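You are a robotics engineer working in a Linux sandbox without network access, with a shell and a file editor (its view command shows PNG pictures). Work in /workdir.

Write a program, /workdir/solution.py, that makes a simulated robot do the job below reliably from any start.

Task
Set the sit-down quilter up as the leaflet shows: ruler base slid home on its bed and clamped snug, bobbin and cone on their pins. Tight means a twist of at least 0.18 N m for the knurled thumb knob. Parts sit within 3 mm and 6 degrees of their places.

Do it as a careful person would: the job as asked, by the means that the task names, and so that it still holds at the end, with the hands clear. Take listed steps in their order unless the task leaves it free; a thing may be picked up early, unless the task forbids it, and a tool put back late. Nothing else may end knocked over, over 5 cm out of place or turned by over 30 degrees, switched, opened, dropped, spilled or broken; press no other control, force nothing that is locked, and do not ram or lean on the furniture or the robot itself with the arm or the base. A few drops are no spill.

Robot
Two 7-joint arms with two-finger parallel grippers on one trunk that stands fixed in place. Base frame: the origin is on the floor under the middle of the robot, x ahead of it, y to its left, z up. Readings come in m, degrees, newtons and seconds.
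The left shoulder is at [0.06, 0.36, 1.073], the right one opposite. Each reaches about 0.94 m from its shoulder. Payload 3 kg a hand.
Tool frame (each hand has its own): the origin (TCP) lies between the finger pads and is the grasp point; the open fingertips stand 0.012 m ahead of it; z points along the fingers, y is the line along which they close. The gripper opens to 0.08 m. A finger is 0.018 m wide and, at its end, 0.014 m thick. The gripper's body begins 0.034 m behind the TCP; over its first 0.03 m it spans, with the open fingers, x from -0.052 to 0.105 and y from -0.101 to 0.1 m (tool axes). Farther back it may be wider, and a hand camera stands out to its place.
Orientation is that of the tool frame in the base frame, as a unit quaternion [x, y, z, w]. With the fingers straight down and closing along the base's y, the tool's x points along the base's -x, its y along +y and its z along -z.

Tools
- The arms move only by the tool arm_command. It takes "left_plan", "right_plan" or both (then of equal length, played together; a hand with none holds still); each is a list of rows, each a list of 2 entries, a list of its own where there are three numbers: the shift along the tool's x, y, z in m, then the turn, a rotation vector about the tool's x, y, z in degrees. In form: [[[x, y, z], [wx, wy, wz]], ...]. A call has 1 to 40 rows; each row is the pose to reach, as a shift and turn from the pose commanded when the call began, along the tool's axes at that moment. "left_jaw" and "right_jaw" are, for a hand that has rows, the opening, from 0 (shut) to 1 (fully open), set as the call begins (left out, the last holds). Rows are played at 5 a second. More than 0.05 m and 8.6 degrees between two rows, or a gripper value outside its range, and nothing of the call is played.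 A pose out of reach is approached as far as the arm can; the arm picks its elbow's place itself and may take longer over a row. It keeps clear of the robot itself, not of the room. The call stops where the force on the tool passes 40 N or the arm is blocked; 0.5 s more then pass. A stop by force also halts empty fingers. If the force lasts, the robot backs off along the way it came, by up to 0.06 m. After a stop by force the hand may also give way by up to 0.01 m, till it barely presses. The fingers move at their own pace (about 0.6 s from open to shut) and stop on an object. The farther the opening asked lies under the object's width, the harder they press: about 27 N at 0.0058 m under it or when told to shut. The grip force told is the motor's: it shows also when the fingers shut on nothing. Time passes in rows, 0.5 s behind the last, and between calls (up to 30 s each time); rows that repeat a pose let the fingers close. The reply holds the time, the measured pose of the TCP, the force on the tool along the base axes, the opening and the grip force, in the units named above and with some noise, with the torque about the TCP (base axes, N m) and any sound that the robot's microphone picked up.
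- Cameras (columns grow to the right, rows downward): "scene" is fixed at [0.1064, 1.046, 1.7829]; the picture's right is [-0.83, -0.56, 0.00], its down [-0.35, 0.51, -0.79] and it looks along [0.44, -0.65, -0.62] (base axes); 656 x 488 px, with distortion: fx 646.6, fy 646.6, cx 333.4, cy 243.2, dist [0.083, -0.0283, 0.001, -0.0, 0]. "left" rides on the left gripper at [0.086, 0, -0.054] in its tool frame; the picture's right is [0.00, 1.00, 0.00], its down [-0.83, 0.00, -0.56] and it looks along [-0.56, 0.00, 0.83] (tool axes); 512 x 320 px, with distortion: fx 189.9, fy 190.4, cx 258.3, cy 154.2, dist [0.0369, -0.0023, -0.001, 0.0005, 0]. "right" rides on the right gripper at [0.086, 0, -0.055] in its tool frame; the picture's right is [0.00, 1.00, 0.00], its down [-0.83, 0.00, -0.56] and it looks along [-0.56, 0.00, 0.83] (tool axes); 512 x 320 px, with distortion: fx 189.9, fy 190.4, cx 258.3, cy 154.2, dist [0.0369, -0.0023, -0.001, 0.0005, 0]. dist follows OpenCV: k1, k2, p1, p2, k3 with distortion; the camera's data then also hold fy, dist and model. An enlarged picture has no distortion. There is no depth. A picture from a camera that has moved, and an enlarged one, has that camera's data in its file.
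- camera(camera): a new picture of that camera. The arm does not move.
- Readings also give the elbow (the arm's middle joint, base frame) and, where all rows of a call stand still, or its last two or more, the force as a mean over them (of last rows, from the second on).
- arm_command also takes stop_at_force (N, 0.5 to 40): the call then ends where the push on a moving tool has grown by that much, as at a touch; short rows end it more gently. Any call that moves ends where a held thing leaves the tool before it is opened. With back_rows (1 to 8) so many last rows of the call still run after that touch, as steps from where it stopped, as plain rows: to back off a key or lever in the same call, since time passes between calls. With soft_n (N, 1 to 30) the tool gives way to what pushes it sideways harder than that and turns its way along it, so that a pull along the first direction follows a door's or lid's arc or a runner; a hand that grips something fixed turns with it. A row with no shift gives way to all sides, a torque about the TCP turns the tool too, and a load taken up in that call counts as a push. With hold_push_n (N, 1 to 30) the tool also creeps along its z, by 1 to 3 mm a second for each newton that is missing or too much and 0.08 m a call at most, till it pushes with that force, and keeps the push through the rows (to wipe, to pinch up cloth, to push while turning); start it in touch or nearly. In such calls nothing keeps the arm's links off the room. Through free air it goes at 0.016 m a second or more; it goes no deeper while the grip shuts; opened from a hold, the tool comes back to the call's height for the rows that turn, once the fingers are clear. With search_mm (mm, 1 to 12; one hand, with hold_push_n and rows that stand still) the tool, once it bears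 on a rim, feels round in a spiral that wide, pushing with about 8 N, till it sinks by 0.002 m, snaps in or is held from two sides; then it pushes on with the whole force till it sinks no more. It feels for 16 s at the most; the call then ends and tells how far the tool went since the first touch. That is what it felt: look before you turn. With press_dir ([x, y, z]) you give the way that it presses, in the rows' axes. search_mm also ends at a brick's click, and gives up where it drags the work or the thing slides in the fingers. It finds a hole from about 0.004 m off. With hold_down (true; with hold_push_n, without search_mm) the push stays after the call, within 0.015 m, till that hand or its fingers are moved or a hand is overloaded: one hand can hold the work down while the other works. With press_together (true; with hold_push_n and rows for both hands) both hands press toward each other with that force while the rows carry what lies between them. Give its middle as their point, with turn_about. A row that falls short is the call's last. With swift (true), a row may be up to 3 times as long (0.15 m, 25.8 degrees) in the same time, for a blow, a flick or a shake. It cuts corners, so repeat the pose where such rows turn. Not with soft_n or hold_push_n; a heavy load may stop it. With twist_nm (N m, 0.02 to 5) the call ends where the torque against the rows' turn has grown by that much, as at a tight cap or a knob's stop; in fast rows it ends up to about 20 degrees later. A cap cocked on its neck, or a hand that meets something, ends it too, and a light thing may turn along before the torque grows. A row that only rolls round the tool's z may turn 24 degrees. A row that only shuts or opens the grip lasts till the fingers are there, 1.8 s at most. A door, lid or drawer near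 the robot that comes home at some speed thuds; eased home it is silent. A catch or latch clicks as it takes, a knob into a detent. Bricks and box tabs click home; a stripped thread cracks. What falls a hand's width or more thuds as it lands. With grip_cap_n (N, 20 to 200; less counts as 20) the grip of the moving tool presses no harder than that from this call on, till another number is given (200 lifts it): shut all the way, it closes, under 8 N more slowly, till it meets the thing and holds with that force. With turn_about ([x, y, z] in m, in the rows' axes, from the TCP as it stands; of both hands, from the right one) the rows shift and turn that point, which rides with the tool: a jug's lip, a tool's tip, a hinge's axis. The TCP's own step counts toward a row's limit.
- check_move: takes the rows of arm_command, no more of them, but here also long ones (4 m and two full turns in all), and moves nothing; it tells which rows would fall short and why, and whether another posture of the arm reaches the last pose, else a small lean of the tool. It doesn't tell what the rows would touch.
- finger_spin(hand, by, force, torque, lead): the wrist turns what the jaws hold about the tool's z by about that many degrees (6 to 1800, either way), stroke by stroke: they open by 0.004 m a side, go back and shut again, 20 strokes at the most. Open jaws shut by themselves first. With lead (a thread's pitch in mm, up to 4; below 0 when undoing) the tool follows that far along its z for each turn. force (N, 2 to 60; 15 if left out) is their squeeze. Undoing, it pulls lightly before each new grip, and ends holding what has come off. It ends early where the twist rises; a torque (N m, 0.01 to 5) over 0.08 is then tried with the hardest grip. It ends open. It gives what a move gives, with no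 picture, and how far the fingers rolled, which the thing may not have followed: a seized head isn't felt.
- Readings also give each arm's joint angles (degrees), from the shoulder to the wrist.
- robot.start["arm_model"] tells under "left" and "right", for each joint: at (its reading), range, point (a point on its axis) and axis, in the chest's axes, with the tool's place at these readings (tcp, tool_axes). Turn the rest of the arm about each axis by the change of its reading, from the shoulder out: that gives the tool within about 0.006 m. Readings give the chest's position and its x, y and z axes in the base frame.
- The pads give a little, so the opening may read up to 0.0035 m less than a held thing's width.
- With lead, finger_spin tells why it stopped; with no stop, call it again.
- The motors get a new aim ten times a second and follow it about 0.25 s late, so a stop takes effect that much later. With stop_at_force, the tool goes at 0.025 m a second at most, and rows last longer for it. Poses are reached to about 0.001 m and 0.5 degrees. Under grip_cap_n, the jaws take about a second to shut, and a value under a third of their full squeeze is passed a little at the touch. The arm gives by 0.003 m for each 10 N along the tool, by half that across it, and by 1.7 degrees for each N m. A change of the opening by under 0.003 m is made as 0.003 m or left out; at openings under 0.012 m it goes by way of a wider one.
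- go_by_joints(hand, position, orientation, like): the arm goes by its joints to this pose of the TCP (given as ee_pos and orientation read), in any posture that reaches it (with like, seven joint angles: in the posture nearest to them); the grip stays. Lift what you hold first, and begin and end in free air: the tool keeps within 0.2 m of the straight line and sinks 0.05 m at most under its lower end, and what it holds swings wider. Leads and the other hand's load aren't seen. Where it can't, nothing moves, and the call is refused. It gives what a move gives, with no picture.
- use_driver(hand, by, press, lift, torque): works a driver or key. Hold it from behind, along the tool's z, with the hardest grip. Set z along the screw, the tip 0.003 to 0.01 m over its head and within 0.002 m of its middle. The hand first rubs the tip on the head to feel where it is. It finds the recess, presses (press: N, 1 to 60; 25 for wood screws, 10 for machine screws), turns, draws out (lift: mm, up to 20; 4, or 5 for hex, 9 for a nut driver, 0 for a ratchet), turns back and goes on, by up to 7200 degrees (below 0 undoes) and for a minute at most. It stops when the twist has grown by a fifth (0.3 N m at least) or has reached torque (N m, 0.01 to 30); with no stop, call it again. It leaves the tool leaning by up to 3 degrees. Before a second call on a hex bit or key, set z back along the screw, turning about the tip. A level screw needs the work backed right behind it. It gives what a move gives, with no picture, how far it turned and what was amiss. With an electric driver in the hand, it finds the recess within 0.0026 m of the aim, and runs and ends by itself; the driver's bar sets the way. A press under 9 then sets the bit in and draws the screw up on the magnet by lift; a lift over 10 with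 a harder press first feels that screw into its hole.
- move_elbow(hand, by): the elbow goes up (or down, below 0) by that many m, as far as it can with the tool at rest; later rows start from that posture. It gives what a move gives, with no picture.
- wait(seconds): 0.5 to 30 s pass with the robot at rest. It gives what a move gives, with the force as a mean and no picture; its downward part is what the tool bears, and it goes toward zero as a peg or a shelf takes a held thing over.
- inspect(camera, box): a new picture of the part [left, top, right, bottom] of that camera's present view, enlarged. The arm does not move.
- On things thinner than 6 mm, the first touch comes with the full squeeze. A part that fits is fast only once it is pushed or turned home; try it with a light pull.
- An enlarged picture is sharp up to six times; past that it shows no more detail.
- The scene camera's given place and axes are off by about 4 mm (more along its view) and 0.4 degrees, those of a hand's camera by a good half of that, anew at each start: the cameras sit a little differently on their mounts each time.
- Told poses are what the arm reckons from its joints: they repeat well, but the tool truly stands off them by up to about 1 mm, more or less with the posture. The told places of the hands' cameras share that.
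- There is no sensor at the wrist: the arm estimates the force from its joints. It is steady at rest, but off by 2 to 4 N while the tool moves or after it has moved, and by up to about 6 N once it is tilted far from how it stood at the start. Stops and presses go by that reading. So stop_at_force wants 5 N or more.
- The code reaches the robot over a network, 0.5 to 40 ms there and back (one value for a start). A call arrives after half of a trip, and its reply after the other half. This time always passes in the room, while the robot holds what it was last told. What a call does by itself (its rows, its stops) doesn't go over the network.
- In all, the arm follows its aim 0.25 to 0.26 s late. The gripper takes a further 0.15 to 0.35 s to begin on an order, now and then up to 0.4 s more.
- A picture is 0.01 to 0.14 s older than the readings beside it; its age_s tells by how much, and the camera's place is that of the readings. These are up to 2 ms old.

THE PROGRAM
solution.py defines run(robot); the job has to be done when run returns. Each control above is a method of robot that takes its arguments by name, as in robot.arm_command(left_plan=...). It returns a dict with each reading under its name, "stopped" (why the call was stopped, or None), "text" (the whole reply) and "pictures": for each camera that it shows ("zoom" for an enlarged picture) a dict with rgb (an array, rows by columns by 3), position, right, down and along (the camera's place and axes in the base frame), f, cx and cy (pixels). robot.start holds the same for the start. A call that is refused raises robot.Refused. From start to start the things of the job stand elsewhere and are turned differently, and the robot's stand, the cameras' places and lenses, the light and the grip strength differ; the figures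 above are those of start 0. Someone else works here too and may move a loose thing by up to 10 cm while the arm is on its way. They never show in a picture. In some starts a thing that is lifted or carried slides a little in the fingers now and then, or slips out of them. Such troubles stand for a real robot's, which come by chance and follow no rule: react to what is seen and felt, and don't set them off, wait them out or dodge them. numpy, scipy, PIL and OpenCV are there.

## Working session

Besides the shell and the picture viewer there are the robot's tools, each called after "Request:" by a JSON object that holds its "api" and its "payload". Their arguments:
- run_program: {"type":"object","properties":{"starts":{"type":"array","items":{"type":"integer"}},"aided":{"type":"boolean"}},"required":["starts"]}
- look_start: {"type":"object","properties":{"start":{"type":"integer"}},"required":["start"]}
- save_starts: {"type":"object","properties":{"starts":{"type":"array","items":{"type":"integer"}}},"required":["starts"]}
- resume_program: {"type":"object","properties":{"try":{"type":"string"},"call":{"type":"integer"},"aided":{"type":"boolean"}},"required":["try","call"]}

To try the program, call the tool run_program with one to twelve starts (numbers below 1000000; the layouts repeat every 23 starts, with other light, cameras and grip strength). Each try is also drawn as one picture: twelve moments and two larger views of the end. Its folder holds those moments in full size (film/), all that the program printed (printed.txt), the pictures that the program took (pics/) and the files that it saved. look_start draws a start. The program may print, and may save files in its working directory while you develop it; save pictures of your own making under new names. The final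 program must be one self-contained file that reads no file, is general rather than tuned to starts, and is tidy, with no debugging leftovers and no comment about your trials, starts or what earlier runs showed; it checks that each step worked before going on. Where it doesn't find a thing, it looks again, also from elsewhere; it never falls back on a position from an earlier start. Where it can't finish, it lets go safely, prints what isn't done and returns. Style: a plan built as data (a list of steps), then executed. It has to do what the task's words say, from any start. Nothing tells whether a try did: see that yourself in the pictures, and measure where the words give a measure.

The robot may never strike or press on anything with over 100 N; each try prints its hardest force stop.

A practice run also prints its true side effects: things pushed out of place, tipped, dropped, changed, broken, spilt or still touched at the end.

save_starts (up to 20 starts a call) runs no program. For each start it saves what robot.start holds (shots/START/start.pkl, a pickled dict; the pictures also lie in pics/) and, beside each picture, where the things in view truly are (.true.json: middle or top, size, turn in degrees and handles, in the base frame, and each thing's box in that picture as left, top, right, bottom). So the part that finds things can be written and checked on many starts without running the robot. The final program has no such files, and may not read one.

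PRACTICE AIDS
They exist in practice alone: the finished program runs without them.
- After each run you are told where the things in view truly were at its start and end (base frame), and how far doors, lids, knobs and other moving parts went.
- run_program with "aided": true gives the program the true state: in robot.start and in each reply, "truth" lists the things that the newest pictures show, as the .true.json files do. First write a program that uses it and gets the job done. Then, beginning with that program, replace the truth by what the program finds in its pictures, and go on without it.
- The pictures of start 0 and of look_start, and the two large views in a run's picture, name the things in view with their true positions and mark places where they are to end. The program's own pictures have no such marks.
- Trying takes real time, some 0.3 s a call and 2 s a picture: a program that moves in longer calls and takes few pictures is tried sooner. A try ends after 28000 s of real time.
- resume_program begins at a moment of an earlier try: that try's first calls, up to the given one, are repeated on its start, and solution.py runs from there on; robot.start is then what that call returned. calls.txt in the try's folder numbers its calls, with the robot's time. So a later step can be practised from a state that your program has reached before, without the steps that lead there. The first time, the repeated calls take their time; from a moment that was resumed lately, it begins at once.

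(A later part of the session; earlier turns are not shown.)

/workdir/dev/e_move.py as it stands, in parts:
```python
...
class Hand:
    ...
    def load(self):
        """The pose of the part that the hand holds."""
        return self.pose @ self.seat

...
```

Request:
{"api": "run_program", "payload": {"starts": [1,3,5,6,7,10]}}

```text
start 1: the program ran to its end; ended at 1359 s after 696 calls; force stops 0; side effects: none; picture: runs/052_start1/film.png
truly, at the start (base frame, m): slotted ruler base middle [0.756, 0.345, 0.783], turned 94.0 degrees; clamp jaw middle [0.662, 0.142, 0.761], turned -112.0 degrees; thrust washer middle [0.636, 0.08, 0.758], turned -112.0 degrees; brass bobbin middle [0.552, -0.088, 0.745], turned 14.0 degrees; quilting thread cone middle [0.646, -0.347, 0.79], turned 140.0 degrees; knurled thumb knob middle [0.616, 0.032, 0.772], turned -112.0 degrees; small ribbed board middle [0.641, 0.091, 0.75], turned -112.0 degrees
truly, at the end (base frame, m): slotted ruler base middle [0.792, 0.049, 0.842], turned -90.0 degrees; clamp jaw middle [0.733, 0.02, 0.836], turned -90.0 degrees; thrust washer middle [0.726, 0.019, 0.811], turned 89.0 degrees; brass bobbin middle [0.625, -0.159, 0.779], turned 14.0 degrees; quilting thread cone middle [0.631, -0.245, 0.812], turned 140.0 degrees; knurled thumb knob middle [0.699, 0.019, 0.812], turned -90.0 degrees; black plug middle [0.608, -0.558, 0.747], turned 90.0 degrees; black plug middle [0.608, -0.642, 0.747], turned 90.0 degrees
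cpu 357 The quilter is set up.

start 3: the program ran to its end; ended at 1525 s after 1328 calls; force stops 0; side effects: none; picture: runs/052_start3/film.png
truly, at the start (base frame, m): slotted ruler base middle [0.764, 0.395, 0.783], turned 86.0 degrees; clamp jaw middle [0.606, 0.16, 0.761], turned -72.0 degrees; thrust washer middle [0.626, 0.096, 0.758], turned -72.0 degrees; brass bobbin middle [0.854, 0.052, 0.745], turned 144.0 degrees; quilting thread cone middle [0.616, -0.08, 0.79], turned -76.0 degrees; knurled thumb knob middle [0.642, 0.046, 0.772], turned -72.0 degrees
truly, at the end (base frame, m): slotted ruler base middle [0.792, 0.05, 0.842], turned -90.0 degrees; clamp jaw middle [0.727, 0.021, 0.836], turned -91.0 degrees; thrust washer middle [0.598, -0.047, 0.75], turned -158.0 degrees; brass bobbin middle [0.883, 0.127, 0.745], turned 145.0 degrees; quilting thread cone middle [0.617, -0.383, 0.79], turned -76.0 degrees; knurled thumb knob middle [0.561, -0.054, 0.754], turned -57.0 degrees; black plug middle [0.608, -0.558, 0.747], turned 90.0 degrees; black plug middle [0.608, -0.642, 0.747], turned 90.0 degrees
cpu 488 Stopped: the washer could not be gripped. Not done: put the washer on the stud; put the knob on the stud; tighten the knob; set the clamp jaw straight; see that the ruler base is still home; put the b

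start 5: the program ran to its end; ended at 1165 s after 590 calls; force stops 0; side effects: none; picture: runs/052_start5/film.png
truly, at the start (base frame, m): slotted ruler base middle [0.701, 0.585, 0.783], turned 121.0 degrees; clamp jaw middle [0.624, 0.322, 0.761], turned -108.0 degrees; thrust washer middle [0.604, 0.258, 0.758], turned -108.0 degrees; brass bobbin middle [0.592, 0.121, 0.745], turned -121.0 degrees; quilting thread cone middle [0.837, -0.152, 0.79], turned 61.0 degrees; knurled thumb knob middle [0.588, 0.208, 0.772], turned -108.0 degrees
truly, at the end (base frame, m): slotted ruler base middle [0.792, 0.249, 0.842], turned -90.0 degrees; clamp jaw middle [0.734, 0.219, 0.836], turned -90.0 degrees; thrust washer middle [0.726, 0.218, 0.811], turned -90.0 degrees; brass bobbin middle [0.625, 0.04, 0.779], turned -121.0 degrees; quilting thread cone middle [0.63, -0.045, 0.812], turned 61.0 degrees; knurled thumb knob middle [0.7, 0.218, 0.812], turned -90.0 degrees; yellow plug middle [0.606, -0.508, 0.747], turned 90.0 degrees; black plug middle [0.608, -0.442, 0.747], turned 90.0 degrees
cpu 169 The quilter is set up.

start 6: the program ran to its end; ended at 1222 s after 624 calls; force stops 0; side effects: none; picture: runs/052_start6/film.png
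truly, at the start (base frame, m): slotted ruler base middle [0.746, 0.361, 0.783], turned 68.0 degrees; clamp jaw middle [0.654, 0.119, 0.761], turned -91.0 degrees; thrust washer middle [0.653, 0.052, 0.758], turned -91.0 degrees; brass bobbin middle [0.704, -0.074, 0.745], turned -74.0 degrees; quilting thread cone middle [0.792, -0.384, 0.79], turned 44.0 degrees; knurled thumb knob middle [0.652, 0.0, 0.772], turned -91.0 degrees
truly, at the end (base frame, m): slotted ruler base middle [0.792, 0.049, 0.842], turned -90.0 degrees; clamp jaw middle [0.734, 0.019, 0.836], turned -90.0 degrees; thrust washer middle [0.726, 0.018, 0.811], turned 90.0 degrees; brass bobbin middle [0.624, -0.16, 0.779], turned -39.0 degrees; quilting thread cone middle [0.63, -0.245, 0.812], turned 43.0 degrees; knurled thumb knob middle [0.699, 0.018, 0.812], turned -90.0 degrees; black plug middle [0.608, -0.558, 0.747], turned 90.0 degrees; black plug middle [0.608, -0.642, 0.747], turned 90.0 degrees
cpu 300 The quilter is set up.

start 7: the simulator could not run this start; take another

start 10: the program ran to its end; ended at 1382 s after 724 calls; force stops 0; side effects: none; picture: runs/052_start10/film.png
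truly, at the start (base frame, m): slotted ruler base middle [0.675, 0.417, 0.783], turned 116.0 degrees; clamp jaw middle [0.668, 0.215, 0.761], turned -88.0 degrees; thrust washer middle [0.67, 0.148, 0.758], turned -88.0 degrees; brass bobbin middle [0.859, -0.22, 0.745], turned -133.0 degrees; quilting thread cone middle [0.688, -0.04, 0.79], turned 42.0 degrees; knurled thumb knob middle [0.672, 0.096, 0.772], turned -88.0 degrees
truly, at the end (base frame, m): slotted ruler base middle [0.792, 0.099, 0.842], turned -90.0 degrees; clamp jaw middle [0.734, 0.069, 0.836], turned -90.0 degrees; thrust washer middle [0.727, 0.068, 0.811], turned 90.0 degrees; brass bobbin middle [0.625, -0.11, 0.779], turned 157.0 degrees; quilting thread cone middle [0.63, -0.195, 0.812], turned 38.0 degrees; knurled thumb knob middle [0.7, 0.068, 0.812], turned -90.0 degrees; black plug middle [0.608, -0.508, 0.747], turned 90.0 degrees; black plug middle [0.608, -0.592, 0.747], turned 90.0 degrees; yellow plug middle [0.606, -0.658, 0.747], turned 90.0 degrees
cpu 195 The quilter is set up.
```

```bash
cd /workdir/runs; ls -d 052*; for d in 052_start*; do echo "== $d"; ls -la --time-style=+%H:%M $d/step0.pkl $d/trace.txt | awk '{printf "%s ", $6}'; echo; grep "TROUBLE\|TWIST\|^  jaw\|heard\|fingertip" $d/trace.txt | cut -c1-130 | head -24; done; ls 052_start7; tail -3 052_start7/trace.txt | cut -c1-200
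```

```text
052_start1
052_start10
052_start3
052_start5
052_start6
052_start7
== 052_start1
12:55 13:27 
  fingertip [-0.0471 -0.0286  0.0022] 0.01
  TWIST [0.25 0.3  0.28 0.25 0.05 0.11] 0.21 -0.09
  jaw 0.86 [ 1.0285 -2.7908 -0.8154] [-2.4601 -3.3463 -5.6687]
  TWIST [0.31 0.34 0.4  0.32 0.21 0.33] 0.32 -0.13
  jaw 0.87 [ 5.1505  2.1663 -0.371 ] [-1.5689  0.1133  0.297 ]
== 052_start10
12:55 13:23 
  fingertip [-0.045  -0.023   0.0032] 0.01
  TWIST [0.19 0.3  0.27 0.26 0.35 0.33] 0.28 -0.03
  jaw 0.7 [ 0.7861 -0.0082  0.0231] [-3.6947 -1.307  -0.3161]
== 052_start3
12:55 13:34 
  fingertip [-0.044  -0.0231  0.0034] 0.01
TROUBLE the left hand did not get through (out of reach)
TROUBLE the washer is not seen in its place
TROUBLE the washer could not be gripped
TROUBLE the washer could not be gripped
== 052_start5
12:55 13:20 
  fingertip [-0.0462 -0.0282  0.0027] 0.01
  TWIST [0.32 0.34 0.1  0.18 0.23 0.12] 0.22 0.12
  jaw 0.79 [ 1.8048 -2.5444 -1.0566] [-1.2608 -4.5032 -1.8061]
== 052_start6
12:55 13:24 
  fingertip [-0.0465 -0.0268  0.0029] 0.01
  TWIST [0.07 0.24 0.28 0.31 0.25 0.35] 0.25 -0.11
  jaw 0.92 [ 1.2216 -0.0067 -0.6309] [-0.0151 -3.8962 -0.9218]
== 052_start7
12:55 14:16 
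  fingertip [-0.0429 -0.0231  0.0027] 0.035135832725568625
TROUBLE the left hand did not get through (out of reach)
TROUBLE the washer is not seen in its place
  TWIST [0.24 0.31 0.24 0.1  0.06 0.12] 0.18 -0.04
  jaw 0.82 [ 2.4888 -1.4979 -0.353 ] [-3.0546  2.3695 -5.5977]
  TWIST [0.28 0.15 0.07 0.26 0.19 0.34] 0.22 -0.15
  jaw 0.91 [ 2.9178  1.2826 -0.2931] [-1.3114  4.2893 -0.1889]
TROUBLE no hand can bring the bobbin to its place
TROUBLE no hand can bring the bobbin to its place
TROUBLE no hand can bring the bobbin to its place
TROUBLE no hand can bring the bobbin to its place
log.pkl
pics
printed.txt
solution.py
step0.pkl
step1.pkl
step10.pkl
step2.pkl
step3.pkl
step4.pkl
step5.pkl
step6.pkl
step7.pkl
step8.pkl
step9.pkl
trace.txt
plan bobbin right 1.06 6 [[0.0, -0.26, -0.97], [0.07, -0.25, -0.97]]
plan bobbin right 1.04 6 [[0.41, 0.24, -0.88], [0.23, 0.41, -0.88]]
TROUBLE no hand can bring the bobbin to its place
```

```bash
cd /workdir/runs; ls -la --time-style=+%H:%M 052_start7/*.pkl 052_start7/printed.txt| awk '{printf "%s %s %s; ", $5,$6,$7}'; cat 052_start7/printed.txt | head -5; grep -c . 052_start7/trace.txt; grep "^\[" 052_start7/trace.txt | tail -1 | cut -c1-150; awk '/STEP put the bobbin/{f=1} f' 052_start7/trace.txt | grep -v "^\[" | cut -c1-120 | head -50; grep -n "plan bobbin\|park bobbin\|drag\|match bobbin" 052_start7/trace.txt | head -12 | cut -c1-130
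```

```text
54383148 13:42 052_start7/log.pkl; 0 12:55 052_start7/printed.txt; 1949986 12:55 052_start7/step0.pkl; 1958858 12:55 052_start7/step1.pkl; 1966098 13:42 052_start7/step10.pkl; 1961953 13:18 052_start7/step2.pkl; 1965560 13:20 052_start7/step3.pkl; 1965904 13:21 052_start7/step4.pkl; 1964184 13:22 052_start7/step5.pkl; 1965388 13:28 052_start7/step6.pkl; 1963840 13:30 052_start7/step7.pkl; 1963862 13:39 052_start7/step8.pkl; 1966098 13:41 052_start7/step9.pkl; 1123
[848] arm r3 t1580 [0.6889,0.0171,1.0787] F[-2.98,2.05,-1.04] M[-0.02,-0.12,-0.05] g0.0799/0.0 q[16,27,12,86,29,57,29] {'right_jaw': 1.0} 
STEP put the bobbin on its pin
SAVED step10 at call 850
plan bobbin left 0.9 6 [[0.0, 0.0, -1.0], [0.0, 0.0, -1.0]]
plan bobbin left 0.67 6 [[0.0, 0.0, -1.0], [0.0, 0.0, -1.0]]
plan bobbin left 0.92 6 [[0.0, 0.0, -1.0], [0.0, 0.0, -1.0]]
plan bobbin left 0.71 6 [[0.0, 0.0, -1.0], [0.0, 0.0, -1.0]]
plan bobbin left 0.89 6 [[0.0, 0.0, -1.0], [0.0, 0.0, -1.0]]
plan bobbin left 0.78 6 [[0.0, 0.0, -1.0], [0.0, 0.0, -1.0]]
plan bobbin right 0.64 6 [[0.0, 0.0, -1.0], [0.0, 0.0, -1.0]]
plan bobbin right 0.75 6 [[0.18, 0.18, -0.97], [0.18, 0.18, -0.97]]
plan bobbin right 0.63 6 [[0.0, 0.0, -1.0], [0.0, 0.0, -1.0]]
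plan bobbin right 0.71 6 [[0.0, 0.0, -1.0], [0.0, 0.0, -1.0]]
plan bobbin right 0.41 6 [[0.0, 0.0, -1.0], [0.0, 0.0, -1.0]]
plan bobbin right 1.48 6 [[0.61, 0.35, -0.71], [0.71, 0.0, -0.71]]
plan bobbin right 0.84 6 [[0.07, 0.25, -0.97], [0.13, 0.22, -0.97]]
plan bobbin right 1.06 6 [[0.0, -0.26, -0.97], [0.07, -0.25, -0.97]]
plan bobbin right 1.04 6 [[0.41, 0.24, -0.88], [0.23, 0.41, -0.88]]
TROUBLE no hand can bring the bobbin to its place
plan bobbin left 0.9 6 [[0.0, 0.0, -1.0], [0.0, 0.0, -1.0]]
plan bobbin left 0.67 6 [[0.0, 0.0, -1.0], [0.0, 0.0, -1.0]]
plan bobbin left 0.92 6 [[0.0, 0.0, -1.0], [0.0, 0.0, -1.0]]
plan bobbin left 0.71 6 [[0.0, 0.0, -1.0], [0.0, 0.0, -1.0]]
plan bobbin left 0.89 6 [[0.0, 0.0, -1.0], [0.0, 0.0, -1.0]]
plan bobbin left 0.78 6 [[0.0, 0.0, -1.0], [0.0, 0.0, -1.0]]
plan bobbin right 0.64 6 [[0.0, 0.0, -1.0], [0.0, 0.0, -1.0]]
plan bobbin right 0.75 6 [[0.18, 0.18, -0.97], [0.18, 0.18, -0.97]]
plan bobbin right 0.63 6 [[0.0, 0.0, -1.0], [0.0, 0.0, -1.0]]
plan bobbin right 0.71 6 [[0.0, 0.0, -1.0], [0.0, 0.0, -1.0]]
plan bobbin right 0.41 6 [[0.0, 0.0, -1.0], [0.0, 0.0, -1.0]]
plan bobbin right 1.48 6 [[0.61, 0.35, -0.71], [0.71, 0.0, -0.71]]
plan bobbin right 0.84 6 [[0.07, 0.25, -0.97], [0.13, 0.22, -0.97]]
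plan bobbin right 1.06 6 [[0.0, -0.26, -0.97], [0.07, -0.25, -0.97]]
plan bobbin right 1.04 6 [[0.41, 0.24, -0.88], [0.23, 0.41, -0.88]]
TROUBLE no hand can bring the bobbin to its place
plan bobbin left 0.9 6 [[0.0, 0.0, -1.0], [0.0, 0.0, -1.0]]
plan bobbin left 0.67 6 [[0.0, 0.0, -1.0], [0.0, 0.0, -1.0]]
plan bobbin left 0.92 6 [[0.0, 0.0, -1.0], [0.0, 0.0, -1.0]]
plan bobbin left 0.71 6 [[0.0, 0.0, -1.0], [0.0, 0.0, -1.0]]
plan bobbin left 0.89 6 [[0.0, 0.0, -1.0], [0.0, 0.0, -1.0]]
plan bobbin left 0.78 6 [[0.0, 0.0, -1.0], [0.0, 0.0, -1.0]]
plan bobbin right 0.64 6 [[0.0, 0.0, -1.0], [0.0, 0.0, -1.0]]
plan bobbin right 0.75 6 [[0.18, 0.18, -0.97], [0.18, 0.18, -0.97]]
plan bobbin right 0.63 6 [[0.0, 0.0, -1.0], [0.0, 0.0, -1.0]]
plan bobbin right 0.71 6 [[0.0, 0.0, -1.0], [0.0, 0.0, -1.0]]
plan bobbin right 0.41 6 [[0.0, 0.0, -1.0], [0.0, 0.0, -1.0]]
plan bobbin right 1.48 6 [[0.61, 0.35, -0.71], [0.71, 0.0, -0.71]]
plan bobbin right 0.84 6 [[0.07, 0.25, -0.97], [0.13, 0.22, -0.97]]
plan bobbin right 1.06 6 [[0.0, -0.26, -0.97], [0.07, -0.25, -0.97]]
plan bobbin right 1.04 6 [[0.41, 0.24, -0.88], [0.23, 0.41, -0.88]]
TROUBLE no hand can bring the bobbin to its place
30:    match bobbin [0.698 0.042 0.751] 0.74 0.99
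31:    match bobbin [0.698 0.042 0.751] 0.74 0.97
111:drag bobbin left 0.79 [-0.    0.04  0.  ] [[0.64, -0.77, 0.0], [0.62, 0.52, -0.59]]
130:    match bobbin [0.702 0.087 0.747] 0.74 0.0
131:    match bobbin [0.702 0.087 0.747] 0.74 0.0
132:    match bobbin [0.698 0.062 0.751] 0.74 0.68
133:    match bobbin [0.698 0.062 0.751] 0.74 0.04
134:plan bobbin right 0.64 6 [[0.0, 0.0, -1.0], [0.0, 0.0, -1.0]]
135:plan bobbin right 0.75 6 [[0.18, 0.18, -0.97], [0.18, 0.18, -0.97]]
136:plan bobbin right 0.73 6 [[0.0, 0.0, -1.0], [0.0, 0.0, -1.0]]
137:plan bobbin right 0.71 6 [[0.0, 0.0, -1.0], [0.0, 0.0, -1.0]]
138:plan bobbin right 0.42 6 [[0.0, 0.0, -1.0], [0.0, 0.0, -1.0]]
```

```bash
cd /workdir/runs; awk '/STEP put the washer/{f=1} f' 052_start3/trace.txt | grep -v "go_ \|match" | cut -c1-165 | head -90
```

```text
STEP put the washer on the stud
SAVED step5 at call 333
plan washer left 0.89 6 [[0.33, 0.09, -0.94], [0.94, 0.16, -0.3]]
[334] arm l6 t527 [0.6838,0.0212,0.8298] F[1.81,1.32,-4.28] M[0.14,-0.35,-0.15] g0.0326/0.0 q[13,44,22,108,-138,53,-34] {'left_jaw': 0.41} 
[346] arm l3 t546 [0.6638,0.0191,0.8128] F[1.26,1.84,-1.15] M[0.17,-0.22,-0.05] g0.0326/0.0 q[87,94,-60,78,146,-21,99] {'left_jaw': 0.41} 
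[347] arm l5 t547 [0.6502,0.0603,0.8418] F[2.11,0.9,-1.44] M[0.1,-0.05,-0.07] g0.0326/0.0 q[96,94,-65,94,148,-11,101]  
[349] arm l5 t549 [0.6639,0.0194,0.8129] F[2.44,1.68,-2.22] M[0.18,-0.36,-0.21] g0.0326/0.0 q[87,94,-60,78,144,-22,100]  
[350] arm l5 t550 [0.6355,-0.0163,0.8034] F[2.36,2.32,-0.74] M[0.13,0.14,-0.09] g0.0326/0.1 q[87,93,-56,73,144,-28,98]  
[352] arm l5 t552 [0.6641,0.0195,0.8122] F[1.46,0.75,-2.89] M[0.34,-0.45,-0.03] g0.0326/0.1 q[87,94,-59,78,143,-22,101]  
  sight 2 0.94 [ 1.7  1.3 -0. ] [ 0.   -0.    0.06]
[357] arm l3 t562 [0.6038,0.0913,0.8372] F[2.75,2.83,-2.79] M[-0.26,0.11,-0.13] g0.0326/0.1 q[83,46,-51,121,50,22,14] {'left_jaw': 0.41} 
  close washer 0.92 0.97 [ 0.0003 -0.0006 -0.0007]
[359] arm l4 t564 [0.6166,0.0941,0.7998] F[-0.2,2.89,-0.29] M[-0.29,0.01,-0.09] g0.0326/0.1 q[77,50,-46,117,52,20,13]  
  close washer 0.66 0.97 [-0.0002 -0.0002  0.0004]
[361] arm l6 t566 [0.6274,0.0964,0.7709] F[0.16,1.28,-1.29] M[-0.09,0.01,0.18] g0.0326/0.1 q[72,53,-42,114,54,18,11] {'stop_at_force': 12} 
[362] arm l6 t568 [0.6274,0.0965,0.7709] F[-0.03,1.0,-1.23] M[-0.08,0.02,0.18] g0.021/20.1 q[72,53,-42,114,54,18,11] {'left_jaw': 0.0} 
[363] arm l5 t569 [0.6274,0.0963,0.7863] F[0.51,0.89,-4.35] M[0.12,-0.1,-0.03] g0.021/20.2 q[74,51,-43,115,52,19,12]  
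  hold washer 0.02 [ 0. -0.  0.] [ 0.  0. -0.] 1.00 [-0.9  0.3 -0.2] [-0.1 -0.2  0. ]
[379] arm l3 t585 [0.6642,0.0187,0.8124] F[0.62,0.73,-1.7] M[0.1,-0.28,0.14] g0.021/19.6 q[87,94,-59,77,143,-22,100]  
  hold washer 0.60 [ 0.2 -0.   0.3] [ 0.  0. -0.] 0.95 [ 0.4 -0.3  0.3] [ 0.2 -0.2 -0. ]
[381] arm l4 t586 [0.6763,0.0183,0.8131] F[-0.02,1.38,-2.13] M[-0.03,-0.18,-0.28] g0.021/19.6 q[84,94,-59,74,143,-23,99]  
[382] arm l6 t588 [0.6788,0.0184,0.8131] F[-0.48,1.6,-1.39] M[0.12,-0.23,-0.24] g0.021/20.3 q[84,94,-59,74,142,-23,99] {'stop_at_force': 8} 
[383] arm l4 t589 [0.6813,0.0184,0.8132] F[-0.35,0.58,-2.79] M[0.15,-0.31,0.11] g0.021/19.2 q[83,94,-59,73,142,-23,99] {'stop_at_force': 8} 
[384] arm l4 t590 [0.6831,0.0184,0.8131] F[-2.66,2.79,-1.0] M[0.11,-0.25,-0.2] g0.021/19.4 q[83,94,-59,72,142,-23,99] {'stop_at_force': 8} 
[385] arm l5 t592 [0.6849,0.0185,0.8134] F[-1.34,1.9,-2.15] M[0.06,-0.3,-0.16] g0.021/20.0 q[82,94,-59,72,142,-23,99] {'stop_at_force': 8} 
   feel 1.5 0.9 [-1.3  1.9 -2.2]
[386] arm l4 t593 [0.6863,0.0186,0.8125] F[-3.14,2.86,-3.06] M[-0.02,-0.31,-0.11] g0.021/19.7 q[82,94,-58,72,142,-24,99] {'stop_at_force': 8} 
   feel 3.2 2.7 [-3.1  2.9 -3.1]
[387] arm l4 t595 [0.6876,0.0183,0.8124] F[-4.89,2.35,-3.68] M[-0.04,-0.26,-0.01] g0.021/20.2 q[81,94,-58,71,142,-24,99] {'stop_at_force': 8} 
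   feel 4.9 4.4 [-4.9  2.4 -3.7]
[388] arm l10 t597 [0.6872,0.0184,0.8133] F[-2.37,0.96,-1.29] M[0.07,-0.23,-0.01] g0.021/19.8 q[81,93,-58,71,140,-24,100]  
[389] arm l4 t598 [0.6892,0.0178,0.8133] F[-4.26,2.11,-0.91] M[-0.07,0.01,-0.13] g0.021/19.6 q[81,94,-58,71,140,-24,100] {'stop_at_force': 8} 
   feel 6.6 3.8 [-4.3  2.1 -0.9]
[390] arm l10 t601 [0.69,0.018,0.8131] F[-2.11,2.39,-3.59] M[0.04,-0.23,-0.29] g0.021/20.8 q[80,93,-56,70,138,-25,100]  
[391] arm l4 t602 [0.6903,0.0178,0.8132] F[-5.07,2.92,-3.15] M[0.08,-0.26,-0.28] g0.021/19.7 q[80,93,-56,70,138,-25,100] {'stop_at_force': 8} 
   feel 8.4 4.6 [-5.1  2.9 -3.2]
[392] arm l13 t605 [0.6637,0.0187,0.8127] F[3.21,1.59,-2.22] M[0.15,-0.33,0.02] g0.021/20.4 q[86,93,-58,78,139,-22,103]  
[393] arm l5 t607 [0.6507,0.0597,0.8421] F[1.43,0.75,-2.86] M[0.18,-0.29,-0.01] g0.021/19.7 q[95,94,-64,94,141,-12,106]  
[395] arm l5 t608 [0.664,0.0191,0.8124] F[1.12,1.32,-1.31] M[0.1,-0.02,0.01] g0.021/19.6 q[86,93,-58,78,138,-22,104]  
[396] arm l5 t610 [0.6355,-0.0161,0.8038] F[1.11,2.58,-1.28] M[0.14,-0.15,-0.14] g0.021/19.4 q[86,91,-53,74,137,-29,102]  
[398] arm l5 t612 [0.6641,0.0188,0.8126] F[-0.56,1.42,-3.65] M[0.18,-0.53,-0.25] g0.021/20.0 q[86,92,-57,78,136,-22,105]  
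  sight 2 0.93 [1.8 1.2 0. ] [ 0.   -0.    0.02]
  hold washer 0.09 [ 0. -0.  0.] [ 0.  0. -0.] 1.00 [-0.4  0.3  0.4] [-0.2 -6.9  0.1]
[400] arm l4 t615 [0.6754,0.0166,0.8145] F[0.43,0.79,-2.62] M[0.16,-0.12,-0.1] g0.021/20.1 q[87,99,-60,78,129,-22,118]  
[401] arm l3 t616 [0.6758,0.0181,0.8146] F[-1.89,1.39,-4.63] M[0.18,-0.58,-0.15] g0.021/19.9 q[87,99,-60,79,129,-22,119]  
[402] arm l3 t617 [0.6768,0.0186,0.8137] F[0.18,0.72,-3.1] M[0.13,-0.48,-0.11] g0.021/19.9 q[87,99,-60,78,129,-22,119]  
[403] arm l3 t618 [0.6764,0.0193,0.8137] F[-0.35,0.8,-2.33] M[0.1,-0.39,-0.1] g0.021/20.0 q[87,99,-60,79,129,-22,119]  
[404] arm l5 t620 [0.6788,0.0193,0.8136] F[-1.08,0.03,-1.71] M[0.16,-0.35,-0.04] g0.021/19.8 q[87,99,-60,78,129,-22,119] {'stop_at_force': 8} 
[405] arm l5 t621 [0.6814,0.0198,0.8137] F[-0.38,1.11,-1.76] M[-0.01,-0.25,-0.13] g0.021/20.3 q[86,99,-60,78,128,-22,119] {'stop_at_force': 8} 
[406] arm l4 t623 [0.6823,0.0194,0.8136] F[-0.71,0.18,-2.46] M[0.01,-0.19,0.0] g0.021/19.7 q[86,99,-60,77,128,-22,118] {'stop_at_force': 8} 
[407] arm l5 t624 [0.6849,0.0194,0.8138] F[-0.12,2.71,-2.19] M[0.11,-0.24,-0.31] g0.021/20.0 q[85,99,-60,77,128,-22,118] {'stop_at_force': 8} 
   feel 1.5 -0.6 [-0.1  2.7 -2.2]
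[408] arm l4 t625 [0.6858,0.0187,0.8131] F[-5.42,2.71,-2.61] M[-0.02,-0.2,-0.25] g0.021/19.9 q[85,99,-60,76,128,-22,118] {'stop_at_force': 8} 
   feel 3.2 4.7 [-5.4  2.7 -2.6]
[409] arm l10 t627 [0.6864,0.0173,0.8153] F[-3.7,3.3,-4.7] M[0.07,-0.22,-0.3] g0.021/20.4 q[85,98,-60,76,130,-22,120]  
       ['left hand out of reach, approached as far as the arm can: row 6 (row 6: joint 2, 7 at its end (1 is at the shoulder); short by 0.002 m and 4.0 degrees)']
[410] arm l6 t629 [0.6894,0.017,0.8149] F[-4.45,2.02,-2.64] M[-0.01,-0.35,-0.13] g0.021/19.9 q[84,99,-60,75,128,-23,118] {'stop_at_force': 8} 
   feel 4.9 3.8 [-4.4  2.  -2.6]
[411] arm l10 t631 [0.6897,0.0162,0.8158] F[-1.6,2.6,-3.2] M[0.08,-0.22,-0.23] g0.021/20.1 q[84,99,-61,75,130,-22,120]  
       ['left hand out of reach, approached as far as the arm can: row 6 (row 6: joint 2, 7 at its end (1 is at the shoulder); short by 0.002 m and 4.0 degrees)']
[412] arm l6 t632 [0.6906,0.0162,0.8158] F[-5.38,1.9,-1.37] M[0.21,-0.31,-0.3] g0.021/19.9 q[84,99,-60,74,128,-24,118] {'stop_at_force': 8} 
   feel 6.6 4.7 [-5.4  1.9 -1.4]
[413] arm l12 t634 [0.6838,0.017,0.815] F[1.8,1.8,-0.4] M[0.24,0.01,-0.2] g0.021/20.0 q[86,99,-61,76,128,-23,118]  
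       ['left hand out of reach, approached as far as the arm can: row 4 (row 4: joint 2, 7 at its end (1 is at the shoulder); short by 0.004 m and 1.0 degrees)']
TROUBLE the left hand did not get through (out of reach)
[441] arm l4 t659 [0.628,0.0962,0.7783] F[0.57,2.27,-0.42] M[-0.24,0.08,-0.17] g0.021/20.1 q[69,50,-41,112,49,26,12]  
[442] arm l7 t661 [0.6281,0.0964,0.7711] F[1.57,2.44,2.22] M[-0.29,0.24,-0.01] g0.021/19.8 q[68,51,-40,112,50,25,12] {'stop_at_force': 8} 
[443] arm l6 t663 [0.6281,0.0962,0.7702] F[0.38,2.9,0.96] M[-0.24,0.16,-0.03] g0.033/0.0 q[68,51,-40,112,50,25,12] {'left_jaw': 0.413} 
[444] arm l6 t665 [0.6191,0.0941,0.8089] F[0.43,1.89,-0.92] M[-0.14,0.18,0.0] g0.033/0.0 q[72,46,-44,116,46,27,14]  
plan washer left 0.89 6 [[0.33, 0.09, -0.94], [0.94, 0.16, -0.3]]
[454] arm l3 t694 [0.6646,0.0195,0.8128] F[1.42,2.64,-1.47] M[0.09,-0.03,-0.13] g0.033/0.0 q[-93,-94,120,77,147,-22,97] {'left_jaw': 0.41} 
[455] arm l5 t695 [0.6506,0.0605,0.8417] F[1.64,0.9,-2.55] M[0.28,-0.26,-0.1] g0.033/0.0 q[-85,-94,115,93,149,-12,99]  
[457] arm l5 t696 [0.6637,0.0194,0.8129] F[-0.33,1.9,-2.16] M[0.11,-0.15,-0.11] g0.033/0.1 q[-93,-94,120,77,146,-22,98]  
[458] arm l5 t698 [0.6358,-0.0163,0.8043] F[1.45,3.22,-1.54] M[0.06,-0.13,-0.45] g0.033/0.0 q[-93,-93,123,72,146,-28,96]  
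[460] arm l5 t700 [0.6643,0.0191,0.8125] F[1.19,1.57,-2.81] M[0.16,-0.28,-0.21] g0.033/0.2 q[-93,-94,120,77,145,-22,98]  
  sight 2 0.93 [ 1.8  1.2 -0.1] [ 0.   -0.    0.07]
[466] arm l3 t712 [0.6043,0.09,0.8363] F[-0.27,3.38,-0.94] M[-0.27,-0.05,-0.12] g0.033/0.2 q[-95,-47,127,121,53,24,13] {'left_jaw': 0.41} 
  close washer 0.89 0.98 [ 0.0003  0.0001 -0.0008]
[468] arm l4 t714 [0.6171,0.0943,0.7992] F[0.2,1.84,-1.24] M[-0.03,0.03,-0.04] g0.033/0.0 q[-101,-52,132,117,56,22,10]  
  close washer 0.75 0.97 [-0.0005 -0.0002  0.0006]
[470] arm l6 t716 [0.6271,0.0963,0.7703] F[-0.51,1.49,0.45] M[-0.04,-0.06,-0.06] g0.033/0.0 q[-105,-55,136,113,59,20,8] {'stop_at_force': 12} 
[471] arm l6 t718 [0.6271,0.0963,0.7704] F[-1.21,1.27,0.31] M[-0.03,-0.04,-0.06] g0.021/20.2 q[-105,-55,136,113,59,20,8] {'left_jaw': 0.0} 
[472] arm l5 t719 [0.6268,0.0957,0.7865] F[0.11,2.22,-3.45] M[-0.03,-0.13,-0.28] g0.021/19.8 q[-104,-54,134,114,57,21,9]  
  hold washer 0.02 [0. 0. 0.] [-0.  0.  0.] 1.00 [-0.8  0.2 -0.2] [-0.1 -0.1  0. ]
[488] arm l3 t735 [0.664,0.0188,0.8122] F[1.19,1.19,-0.13] M[0.1,-0.14,-0.05] g0.021/20.3 q[-93,-93,122,78,139,-22,104]  
  hold washer 0.55 [ 0.1 -0.   0.2] [ 0.  0. -0.] 0.90 [ 0.6 -0.3 -0.1] [ 0.2 -0.1 -0.1]
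[490] arm l4 t736 [0.6771,0.0182,0.8133] F[0.31,1.19,-1.84] M[0.05,-0.34,-0.16] g0.021/20.0 q[-97,-93,123,74,138,-24,102]  
[491] arm l3 t737 [0.6766,0.0188,0.8122] F[0.57,0.75,-1.29] M[0.26,-0.03,-0.15] g0.021/20.3 q[-96,-94,120,73,146,-23,97]  
[492] arm l3 t738 [0.6766,0.0187,0.8123] F[0.81,0.7,-0.87] M[0.28,-0.05,-0.15] g0.021/20.1 q[-96,-94,120,73,145,-23,97]  
[493] arm l3 t740 [0.6773,0.0177,0.8135] F[0.94,2.11,-2.09] M[0.14,-0.15,-0.34] g0.021/19.5 q[-96,-94,120,73,145,-23,97]  
```

```bash
cd /workdir/runs; awk '/^\[493\]/{f=1} f' 052_start3/trace.txt | grep -v "go_ \|match" | cut -c1-145 | head -52; echo; awk '/STEP put the washer/{f=1} /STEP put the knob/{f=0} f' 052_start7/trace.txt | grep "plan\|feel\|sight\|hold\|TROUBLE\|reach\|confirm" | cut -c1-110; python3 - <<'E'
import pickle
S=pickle.load(open('/workdir/runs/052_start3/step0.pkl','rb'))['start']
print(S['arm_model']['left']['range'],S['arm_model']['right']['range'])
E
```

```text
[493] arm l3 t740 [0.6773,0.0177,0.8135] F[0.94,2.11,-2.09] M[0.14,-0.15,-0.34] g0.021/19.5 q[-96,-94,120,73,145,-23,97]  
[494] arm l5 t741 [0.6807,0.0182,0.813] F[-0.31,1.0,-2.23] M[0.14,-0.33,-0.23] g0.021/20.0 q[-97,-94,120,72,145,-23,97] {'stop_at_force': 8} 
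[495] arm l5 t743 [0.6818,0.0177,0.8132] F[-0.26,3.07,-3.85] M[0.02,-0.4,-0.37] g0.021/20.4 q[-97,-94,120,72,145,-23,97] {'stop_at_force': 8} 
[496] arm l4 t744 [0.6841,0.0184,0.813] F[0.05,1.3,-3.7] M[0.18,-0.49,-0.06] g0.021/20.1 q[-98,-94,120,71,145,-24,96] {'stop_at_force': 8} 
[497] arm l5 t745 [0.6859,0.0174,0.8129] F[-3.7,0.47,-2.96] M[0.1,-0.45,-0.03] g0.021/19.3 q[-98,-94,121,71,145,-24,96] {'stop_at_force': 8} 
   feel 1.5 3.4 [-3.7  0.5 -3. ]
[498] arm l4 t747 [0.6875,0.0174,0.8125] F[-4.37,1.4,-4.49] M[0.07,-0.48,-0.09] g0.021/19.8 q[-99,-94,121,70,145,-24,96] {'stop_at_force': 8} 
   feel 3.2 4.1 [-4.4  1.4 -4.5]
[499] arm l10 t749 [0.6875,0.0176,0.8137] F[-2.54,1.36,-2.55] M[0.12,-0.13,-0.22] g0.021/20.0 q[-98,-94,121,70,144,-24,97]  
[500] arm l4 t750 [0.6889,0.0174,0.8133] F[-2.96,2.42,-3.39] M[0.12,-0.08,-0.32] g0.021/19.7 q[-99,-94,121,70,144,-24,97] {'stop_at_force': 8} 
   feel 4.9 2.7 [-3.   2.4 -3.4]
[501] arm l4 t752 [0.6904,0.0176,0.8133] F[-2.51,1.55,-2.7] M[0.13,-0.14,-0.15] g0.021/19.7 q[-99,-94,121,69,144,-24,97] {'stop_at_force': 8} 
   feel 6.6 2.2 [-2.5  1.6 -2.7]
[502] arm l4 t753 [0.6916,0.0173,0.8137] F[-4.56,2.81,-4.01] M[0.06,-0.18,-0.3] g0.021/19.6 q[-100,-94,121,69,144,-24,97] {'stop_at_force': 8} 
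   feel 8.4 4.3 [-4.6  2.8 -4. ]
[503] arm l10 t756 [0.6925,0.0173,0.8139] F[-1.96,1.47,-1.56] M[0.18,-0.02,-0.22] g0.0208/19.8 q[-100,-94,122,69,143,-25,97]  
[504] arm l4 t757 [0.6941,0.0173,0.8138] F[-3.81,1.41,-2.66] M[0.12,-0.28,-0.23] g0.0205/20.0 q[-100,-94,122,68,142,-25,97] {'stop_at_force': 8} 
   feel 10.1 3.5 [-3.8  1.4 -2.7]
[505] arm l10 t760 [0.6941,0.0176,0.8134] F[-3.35,2.32,-4.45] M[0.25,-0.43,-0.19] g0.0205/19.9 q[-100,-94,122,69,142,-24,98]  
[506] arm l4 t761 [0.6954,0.0173,0.8135] F[-6.63,0.61,-2.31] M[0.21,-0.24,-0.11] g0.0203/20.2 q[-100,-94,122,68,142,-24,98] {'stop_at_force': 8} 
   feel 11.8 6.3 [-6.6  0.6 -2.3]
[507] arm l14 t764 [0.6644,0.0185,0.8122] F[1.96,1.83,-1.4] M[0.22,-0.07,-0.19] g0.0203/20.1 q[-93,-94,120,77,143,-22,100]  
[508] arm l5 t766 [0.6505,0.059,0.8427] F[1.74,0.86,-2.56] M[0.25,-0.33,-0.28] g0.0203/20.3 q[-84,-94,116,93,146,-12,102]  
[510] arm l5 t767 [0.6644,0.0187,0.8129] F[0.74,2.9,-0.97] M[-0.06,0.07,-0.22] g0.0203/20.1 q[-93,-94,121,78,143,-22,101]  
[511] arm l5 t769 [0.636,-0.0163,0.8043] F[1.35,2.21,-2.17] M[0.19,-0.05,-0.22] g0.0203/20.2 q[-93,-93,124,73,142,-28,99]  
[513] arm l5 t770 [0.6644,0.0186,0.8128] F[0.33,1.01,-1.81] M[0.05,-0.2,-0.3] g0.0203/19.8 q[-93,-94,121,78,142,-22,101]  
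  sight 2 0.94 [ 1.8  1.5 -0.3] [ 0.   -0.    0.03]
  hold washer 0.12 [-0. -0. -0.] [ 0. -0. -0.] 0.19 [0.8 0.  1. ] [ 0.  -0.5 -0. ]
[515] arm l4 t774 [0.6775,0.0184,0.8145] F[0.76,0.85,-1.22] M[0.06,-0.18,-0.05] g0.0203/20.1 q[-96,-94,121,74,141,-23,100]  
[516] arm l3 t775 [0.6774,0.0184,0.8145] F[0.76,1.02,-1.12] M[0.06,-0.17,-0.05] g0.0203/19.9 q[-96,-94,121,74,141,-23,100]  
[517] arm l3 t776 [0.6774,0.0184,0.8145] F[0.75,1.05,-1.17] M[0.07,-0.15,-0.04] g0.0203/20.4 q[-96,-94,121,74,141,-23,100]  
[518] arm l3 t777 [0.6773,0.0185,0.8133] F[0.08,0.25,-2.02] M[0.13,-0.33,0.0] g0.0203/20.1 q[-96,-94,121,74,141,-23,100]  
[519] arm l6 t779 [0.6794,0.0194,0.8134] F[0.51,0.21,-2.31] M[0.14,-0.21,-0.1] g0.0203/19.8 q[-96,-94,121,74,141,-23,100] {'stop_at_force': 8} 
[520] arm l4 t780 [0.681,0.0191,0.8136] F[0.4,1.5,-2.29] M[0.06,-0.3,-0.12] g0.0203/20.4 q[-97,-94,121,73,141,-23,100] {'stop_at_force': 8} 
[521] arm l4 t781 [0.6843,0.0188,0.8138] F[0.24,2.95,-2.42] M[0.06,-0.37,-0.26] g0.0203/19.7 q[-98,-94,122,72,141,-23,100] {'stop_at_force': 8} 
[522] arm l5 t783 [0.6849,0.0185,0.814] F[-2.21,2.89,-1.27] M[0.06,-0.47,-0.37] g0.0203/20.1 q[-98,-94,122,72,141,-23,100] {'stop_at_force': 8} 
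   feel 1.5 2.6 [-2.2  2.9 -1.3]
[523] arm l4 t784 [0.6872,0.0185,0.8139] F[0.25,1.33,-1.36] M[0.02,-0.32,-0.3] g0.0203/19.3 q[-98,-94,122,72,140,-24,100] {'stop_at_force': 8} 
   feel 3.2 0.1 [ 0.2  1.3 -1.4]
[524] arm l4 t786 [0.6899,0.0185,0.814] F[0.24,0.45,-0.34] M[-0.08,-0.41,-0.29] g0.0203/20.5 q[-99,-94,122,71,140,-24,99] {'stop_at_force': 8} 
   feel 4.9 0.1 [ 0.2  0.4 -0.3]
[525] arm l4 t787 [0.6905,0.0183,0.8139] F[-1.47,-0.47,-0.23] M[-0.03,-0.4,-0.3] g0.0203/20.1 q[-99,-94,122,71,140,-24,99] {'stop_at_force': 8} 
   feel 6.6 1.9 [-1.5 -0.5 -0.2]
[526] arm l4 t788 [0.6918,0.0184,0.8135] F[-4.42,-1.07,-2.1] M[-0.01,-0.46,-0.18] g0.0203/20.3 q[-100,-94,122,70,140,-24,99] {'stop_at_force': 8}
   feel 8.4 4.8 [-4.4 -1.1 -2.1]
[527] arm l10 t791 [0.6915,0.0186,0.8137] F[-2.66,-0.71,-3.38] M[0.15,-0.37,-0.1] g0.0203/20.2 q[-100,-93,123,70,139,-25,100]  
[528] arm l4 t792 [0.6929,0.0181,0.8128] F[-4.78,-0.45,-5.12] M[0.23,-0.44,-0.1] g0.0203/19.9 q[-100,-93,123,69,139,-25,99] {'stop_at_force': 8} 
   feel 10.1 5.2 [-4.8 -0.4 -5.1]
[529] arm l10 t794 [0.6932,0.0184,0.8127] F[-3.22,1.21,-4.94] M[0.06,-0.26,-0.1] g0.0203/19.8 q[-100,-93,123,70,139,-24,100]  
[530] arm l4 t796 [0.6944,0.0187,0.8123] F[-5.29,0.67,-6.94] M[0.09,-0.22,-0.08] g0.0203/20.0 q[-100,-93,123,69,138,-24,100] {'stop_at_force': 8}
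   feel 11.8 5.7 [-5.3  0.7 -6.9]
[531] arm l10 t798 [0.6945,0.0184,0.8127] F[-3.38,0.27,-5.18] M[0.19,-0.24,-0.14] g0.0203/19.8 q[-101,-93,124,69,138,-25,100]  

plan washer left 0.72 1 [[-0.0, -0.47, -0.88], [0.88, -0.12, -0.45]]
  sight 2 0.92 [1.7 0.8 0. ] [-0.   -0.    0.04]
  hold washer 0.86 [-0.2  0.  -0.3] [-0. -0.  0.] 1.00 [-0.6 -0.  -0.1] [ 0.1 -0.6 -0. ]
  hold washer 0.02 [ 0. -0.  0.] [-0. -0.  0.] 1.00 [0.3 0.1 0.8] [ 0.  -0.3 -0. ]
   feel 1.5 1.5 [-2.6 -1.   4.6]
   feel 3.2 4.4 [-5.6 -1.7  4.1]
   feel 4.9 4.3 [-5.4 -1.1  5.5]
   feel 6.6 4.0 [-5.2 -1.6  4.2]
  sight 2 0.93 [ 1.8  0.5 -0.3] [0.   0.   0.02]
  hold washer 0.92 [-0.  -0.1 -0. ] [ 0. -0. -0.] 0.97 [ 0.2 -0.3 -0.3] [ 0.1  0.  -0.1]
   feel 1.5 2.3 [-3.3 -4.4  2. ]
   feel 3.2 4.9 [-5.9 -4.6  0.2]
   feel 4.9 2.8 [-3.8 -2.2  2.8]
   feel 6.6 3.1 [-4.1 -3.5  1.8]
   feel 8.4 6.0 [-7.  -4.5  2.3]
   feel 10.1 10.9 [-12.   -1.8   3.8]
   feel 11.8 19.0 [-20.   -3.8   6.4]
TROUBLE the left hand did not get through (out of reach)
plan washer left 0.75 1 [[0.12, 0.45, -0.88], [0.88, 0.12, -0.45]]
  sight 2 0.93 [1.9 0.2 0.2] [-0.    0.    0.03]
  hold washer 0.97 [-0.2  0.  -0.3] [ 0. -0. -0.] 0.97 [-0.5 -0.1 -0.1] [ 0.1 -0.4 -0.1]
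  hold washer 0.95 [-0.  -0.1 -0. ] [ 0. -0. -0.] 0.97 [-0.2 -0.2  0.1] [ 0.1 -0.4 -0.1]
   feel 1.5 -0.1 [-1.4 -2.3  3.1]
   feel 3.2 2.0 [-3.5 -3.8  2. ]
   feel 4.9 5.3 [-6.8 -3.1  2.2]
   feel 6.6 2.7 [-4.2 -3.1  3. ]
   feel 8.4 6.5 [-8.  -1.6  2.6]
   feel 10.1 12.8 [-14.3  -0.2   5.2]
   feel 11.8 13.6 [-15.1  -3.6   3.7]
  sight 2 0.91 [1.6 1.2 0.5] [ 0. -0. -0.]
  hold washer 0.13 [ 0. -0.  0.] [ 0. -0. -0.] 0.16 [0.9 0.  1.2] [-0.  -0.9 -0. ]
   feel 1.5 -1.1 [ 0.2 -1.9  3.4]
   feel 3.2 -0.8 [-0.1 -1.6  4.2]
   feel 4.9 -0.2 [-0.6 -2.2  4.3]
   feel 6.6 3.2 [-4.  -4.   4.9]
   feel 8.4 5.9 [-6.7 -3.4  5.3]
   feel 10.1 3.7 [-4.5 -3.3  2.4]
   feel 11.8 5.3 [-6.1 -6.   3.3]
   feel 13.5 5.2 [-6.  -2.4  6.8]
  sight 2 0.92 [1.6 2.2 0.5] [ 0.   -0.    0.02]
  hold washer 0.08 [-0.  0. -0.] [ 0. -0. -0.] 0.11 [0.5 0.  0.6] [ 0.  -0.4 -0. ]
   feel 1.5 1.9 [-3.  -4.4  5.2]
   feel 3.2 1.2 [-2.4 -2.4  6.2]
   feel 4.9 0.9 [-2.1 -2.   5.2]
   feel 6.6 2.3 [-3.5 -3.2  6.8]
   feel 8.4 3.9 [-5.1 -2.3  7.9]
   feel 10.1 3.5 [-4.6 -2.5  3. ]
   feel 11.8 5.3 [-6.5 -2.1  3. ]
   feel 13.5 9.1 [-10.3  -2.5   2.2]
  sight 2 0.92 [1.6 2.9 0.3] [0. 0. 0.]
  hold washer 0.11 [0. 0. 0.] [-0.  0.  0.] 0.11 [ 0.6 -0.   0.7] [ 0.  -0.1 -0. ]
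   feel 1.5 -0.2 [-0.7 -3.2  3.6]
   feel 3.2 -0.2 [-0.6 -2.1  2.8]
   feel 4.9 -2.0 [ 1.2 -2.7  5.1]
   feel 6.6 0.3 [-1.2 -4.7  5.8]
   feel 8.4 2.9 [-3.8 -2.6  2.4]
   feel 10.1 4.8 [-5.6 -3.9  3.2]
   feel 11.8 2.3 [-3.2 -3.6  5.4]
   feel 13.5 5.2 [-6.1 -3.6  6.2]
  confirm washer 0.17 0.0 [-0.8 -0.4 -0.2] [ 0.2 -0.7 -0. ]
  confirm washer 0.16 0.06 [ 0.  -0.4  0. ] [ 0.   0.1 -0. ]
TROUBLE the washer is not seen in its place
plan washer left 1.9 6 [[0.47, 0.0, -0.88], [0.88, -0.12, -0.45]]
  sight 2 0.71 [0.6 3.3 0.2] [-0.    0.    0.04]
  hold washer 0.46 [-0.   0.  -0.1] [-0. -0.  0.] 0.46 [-0.1 -0.   0. ] [ 0.  -0.3 -0. ]
  hold washer 0.97 [ 0.2 -0.   0.2] [ 0.  0. -0.] 1.00 [-0.3 -0.1  0.6] [ 0.1 -0.2 -0. ]
   feel 1.5 2.6 [-3.8 -3.9  3.1]
   feel 3.2 2.1 [-3.3 -3.1  1.1]
   feel 4.9 1.1 [-2.3 -2.1  0.8]
   feel 6.6 2.0 [-3.2 -1.2  2.2]
   feel 8.4 1.5 [-2.8 -0.   1.3]
   feel 10.1 0.9 [-2.1 -2.4  1.3]
   feel 11.8 2.1 [-3.3 -2.6 -0.5]
   feel 13.5 0.6 [-1.8 -1.5  1.1]
  confirm washer 1.0 0.99 [-1.3  0.2 -0.2] [-0.1 -0.7  0. ]
[[-164.0, 164.0], [-99.0, 99.0], [-164.0, 164.0], [6.0, 174.0], [-164.0, 164.0], [-33.0, 179.0], [-209.0, 119.0]] [[-164.0, 164.0], [-99.0, 99.0], [-164.0, 164.0], [6.0, 174.0], [-164.0, 164.0], [-33.0, 179.0], [-209.0, 119.0]]
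```

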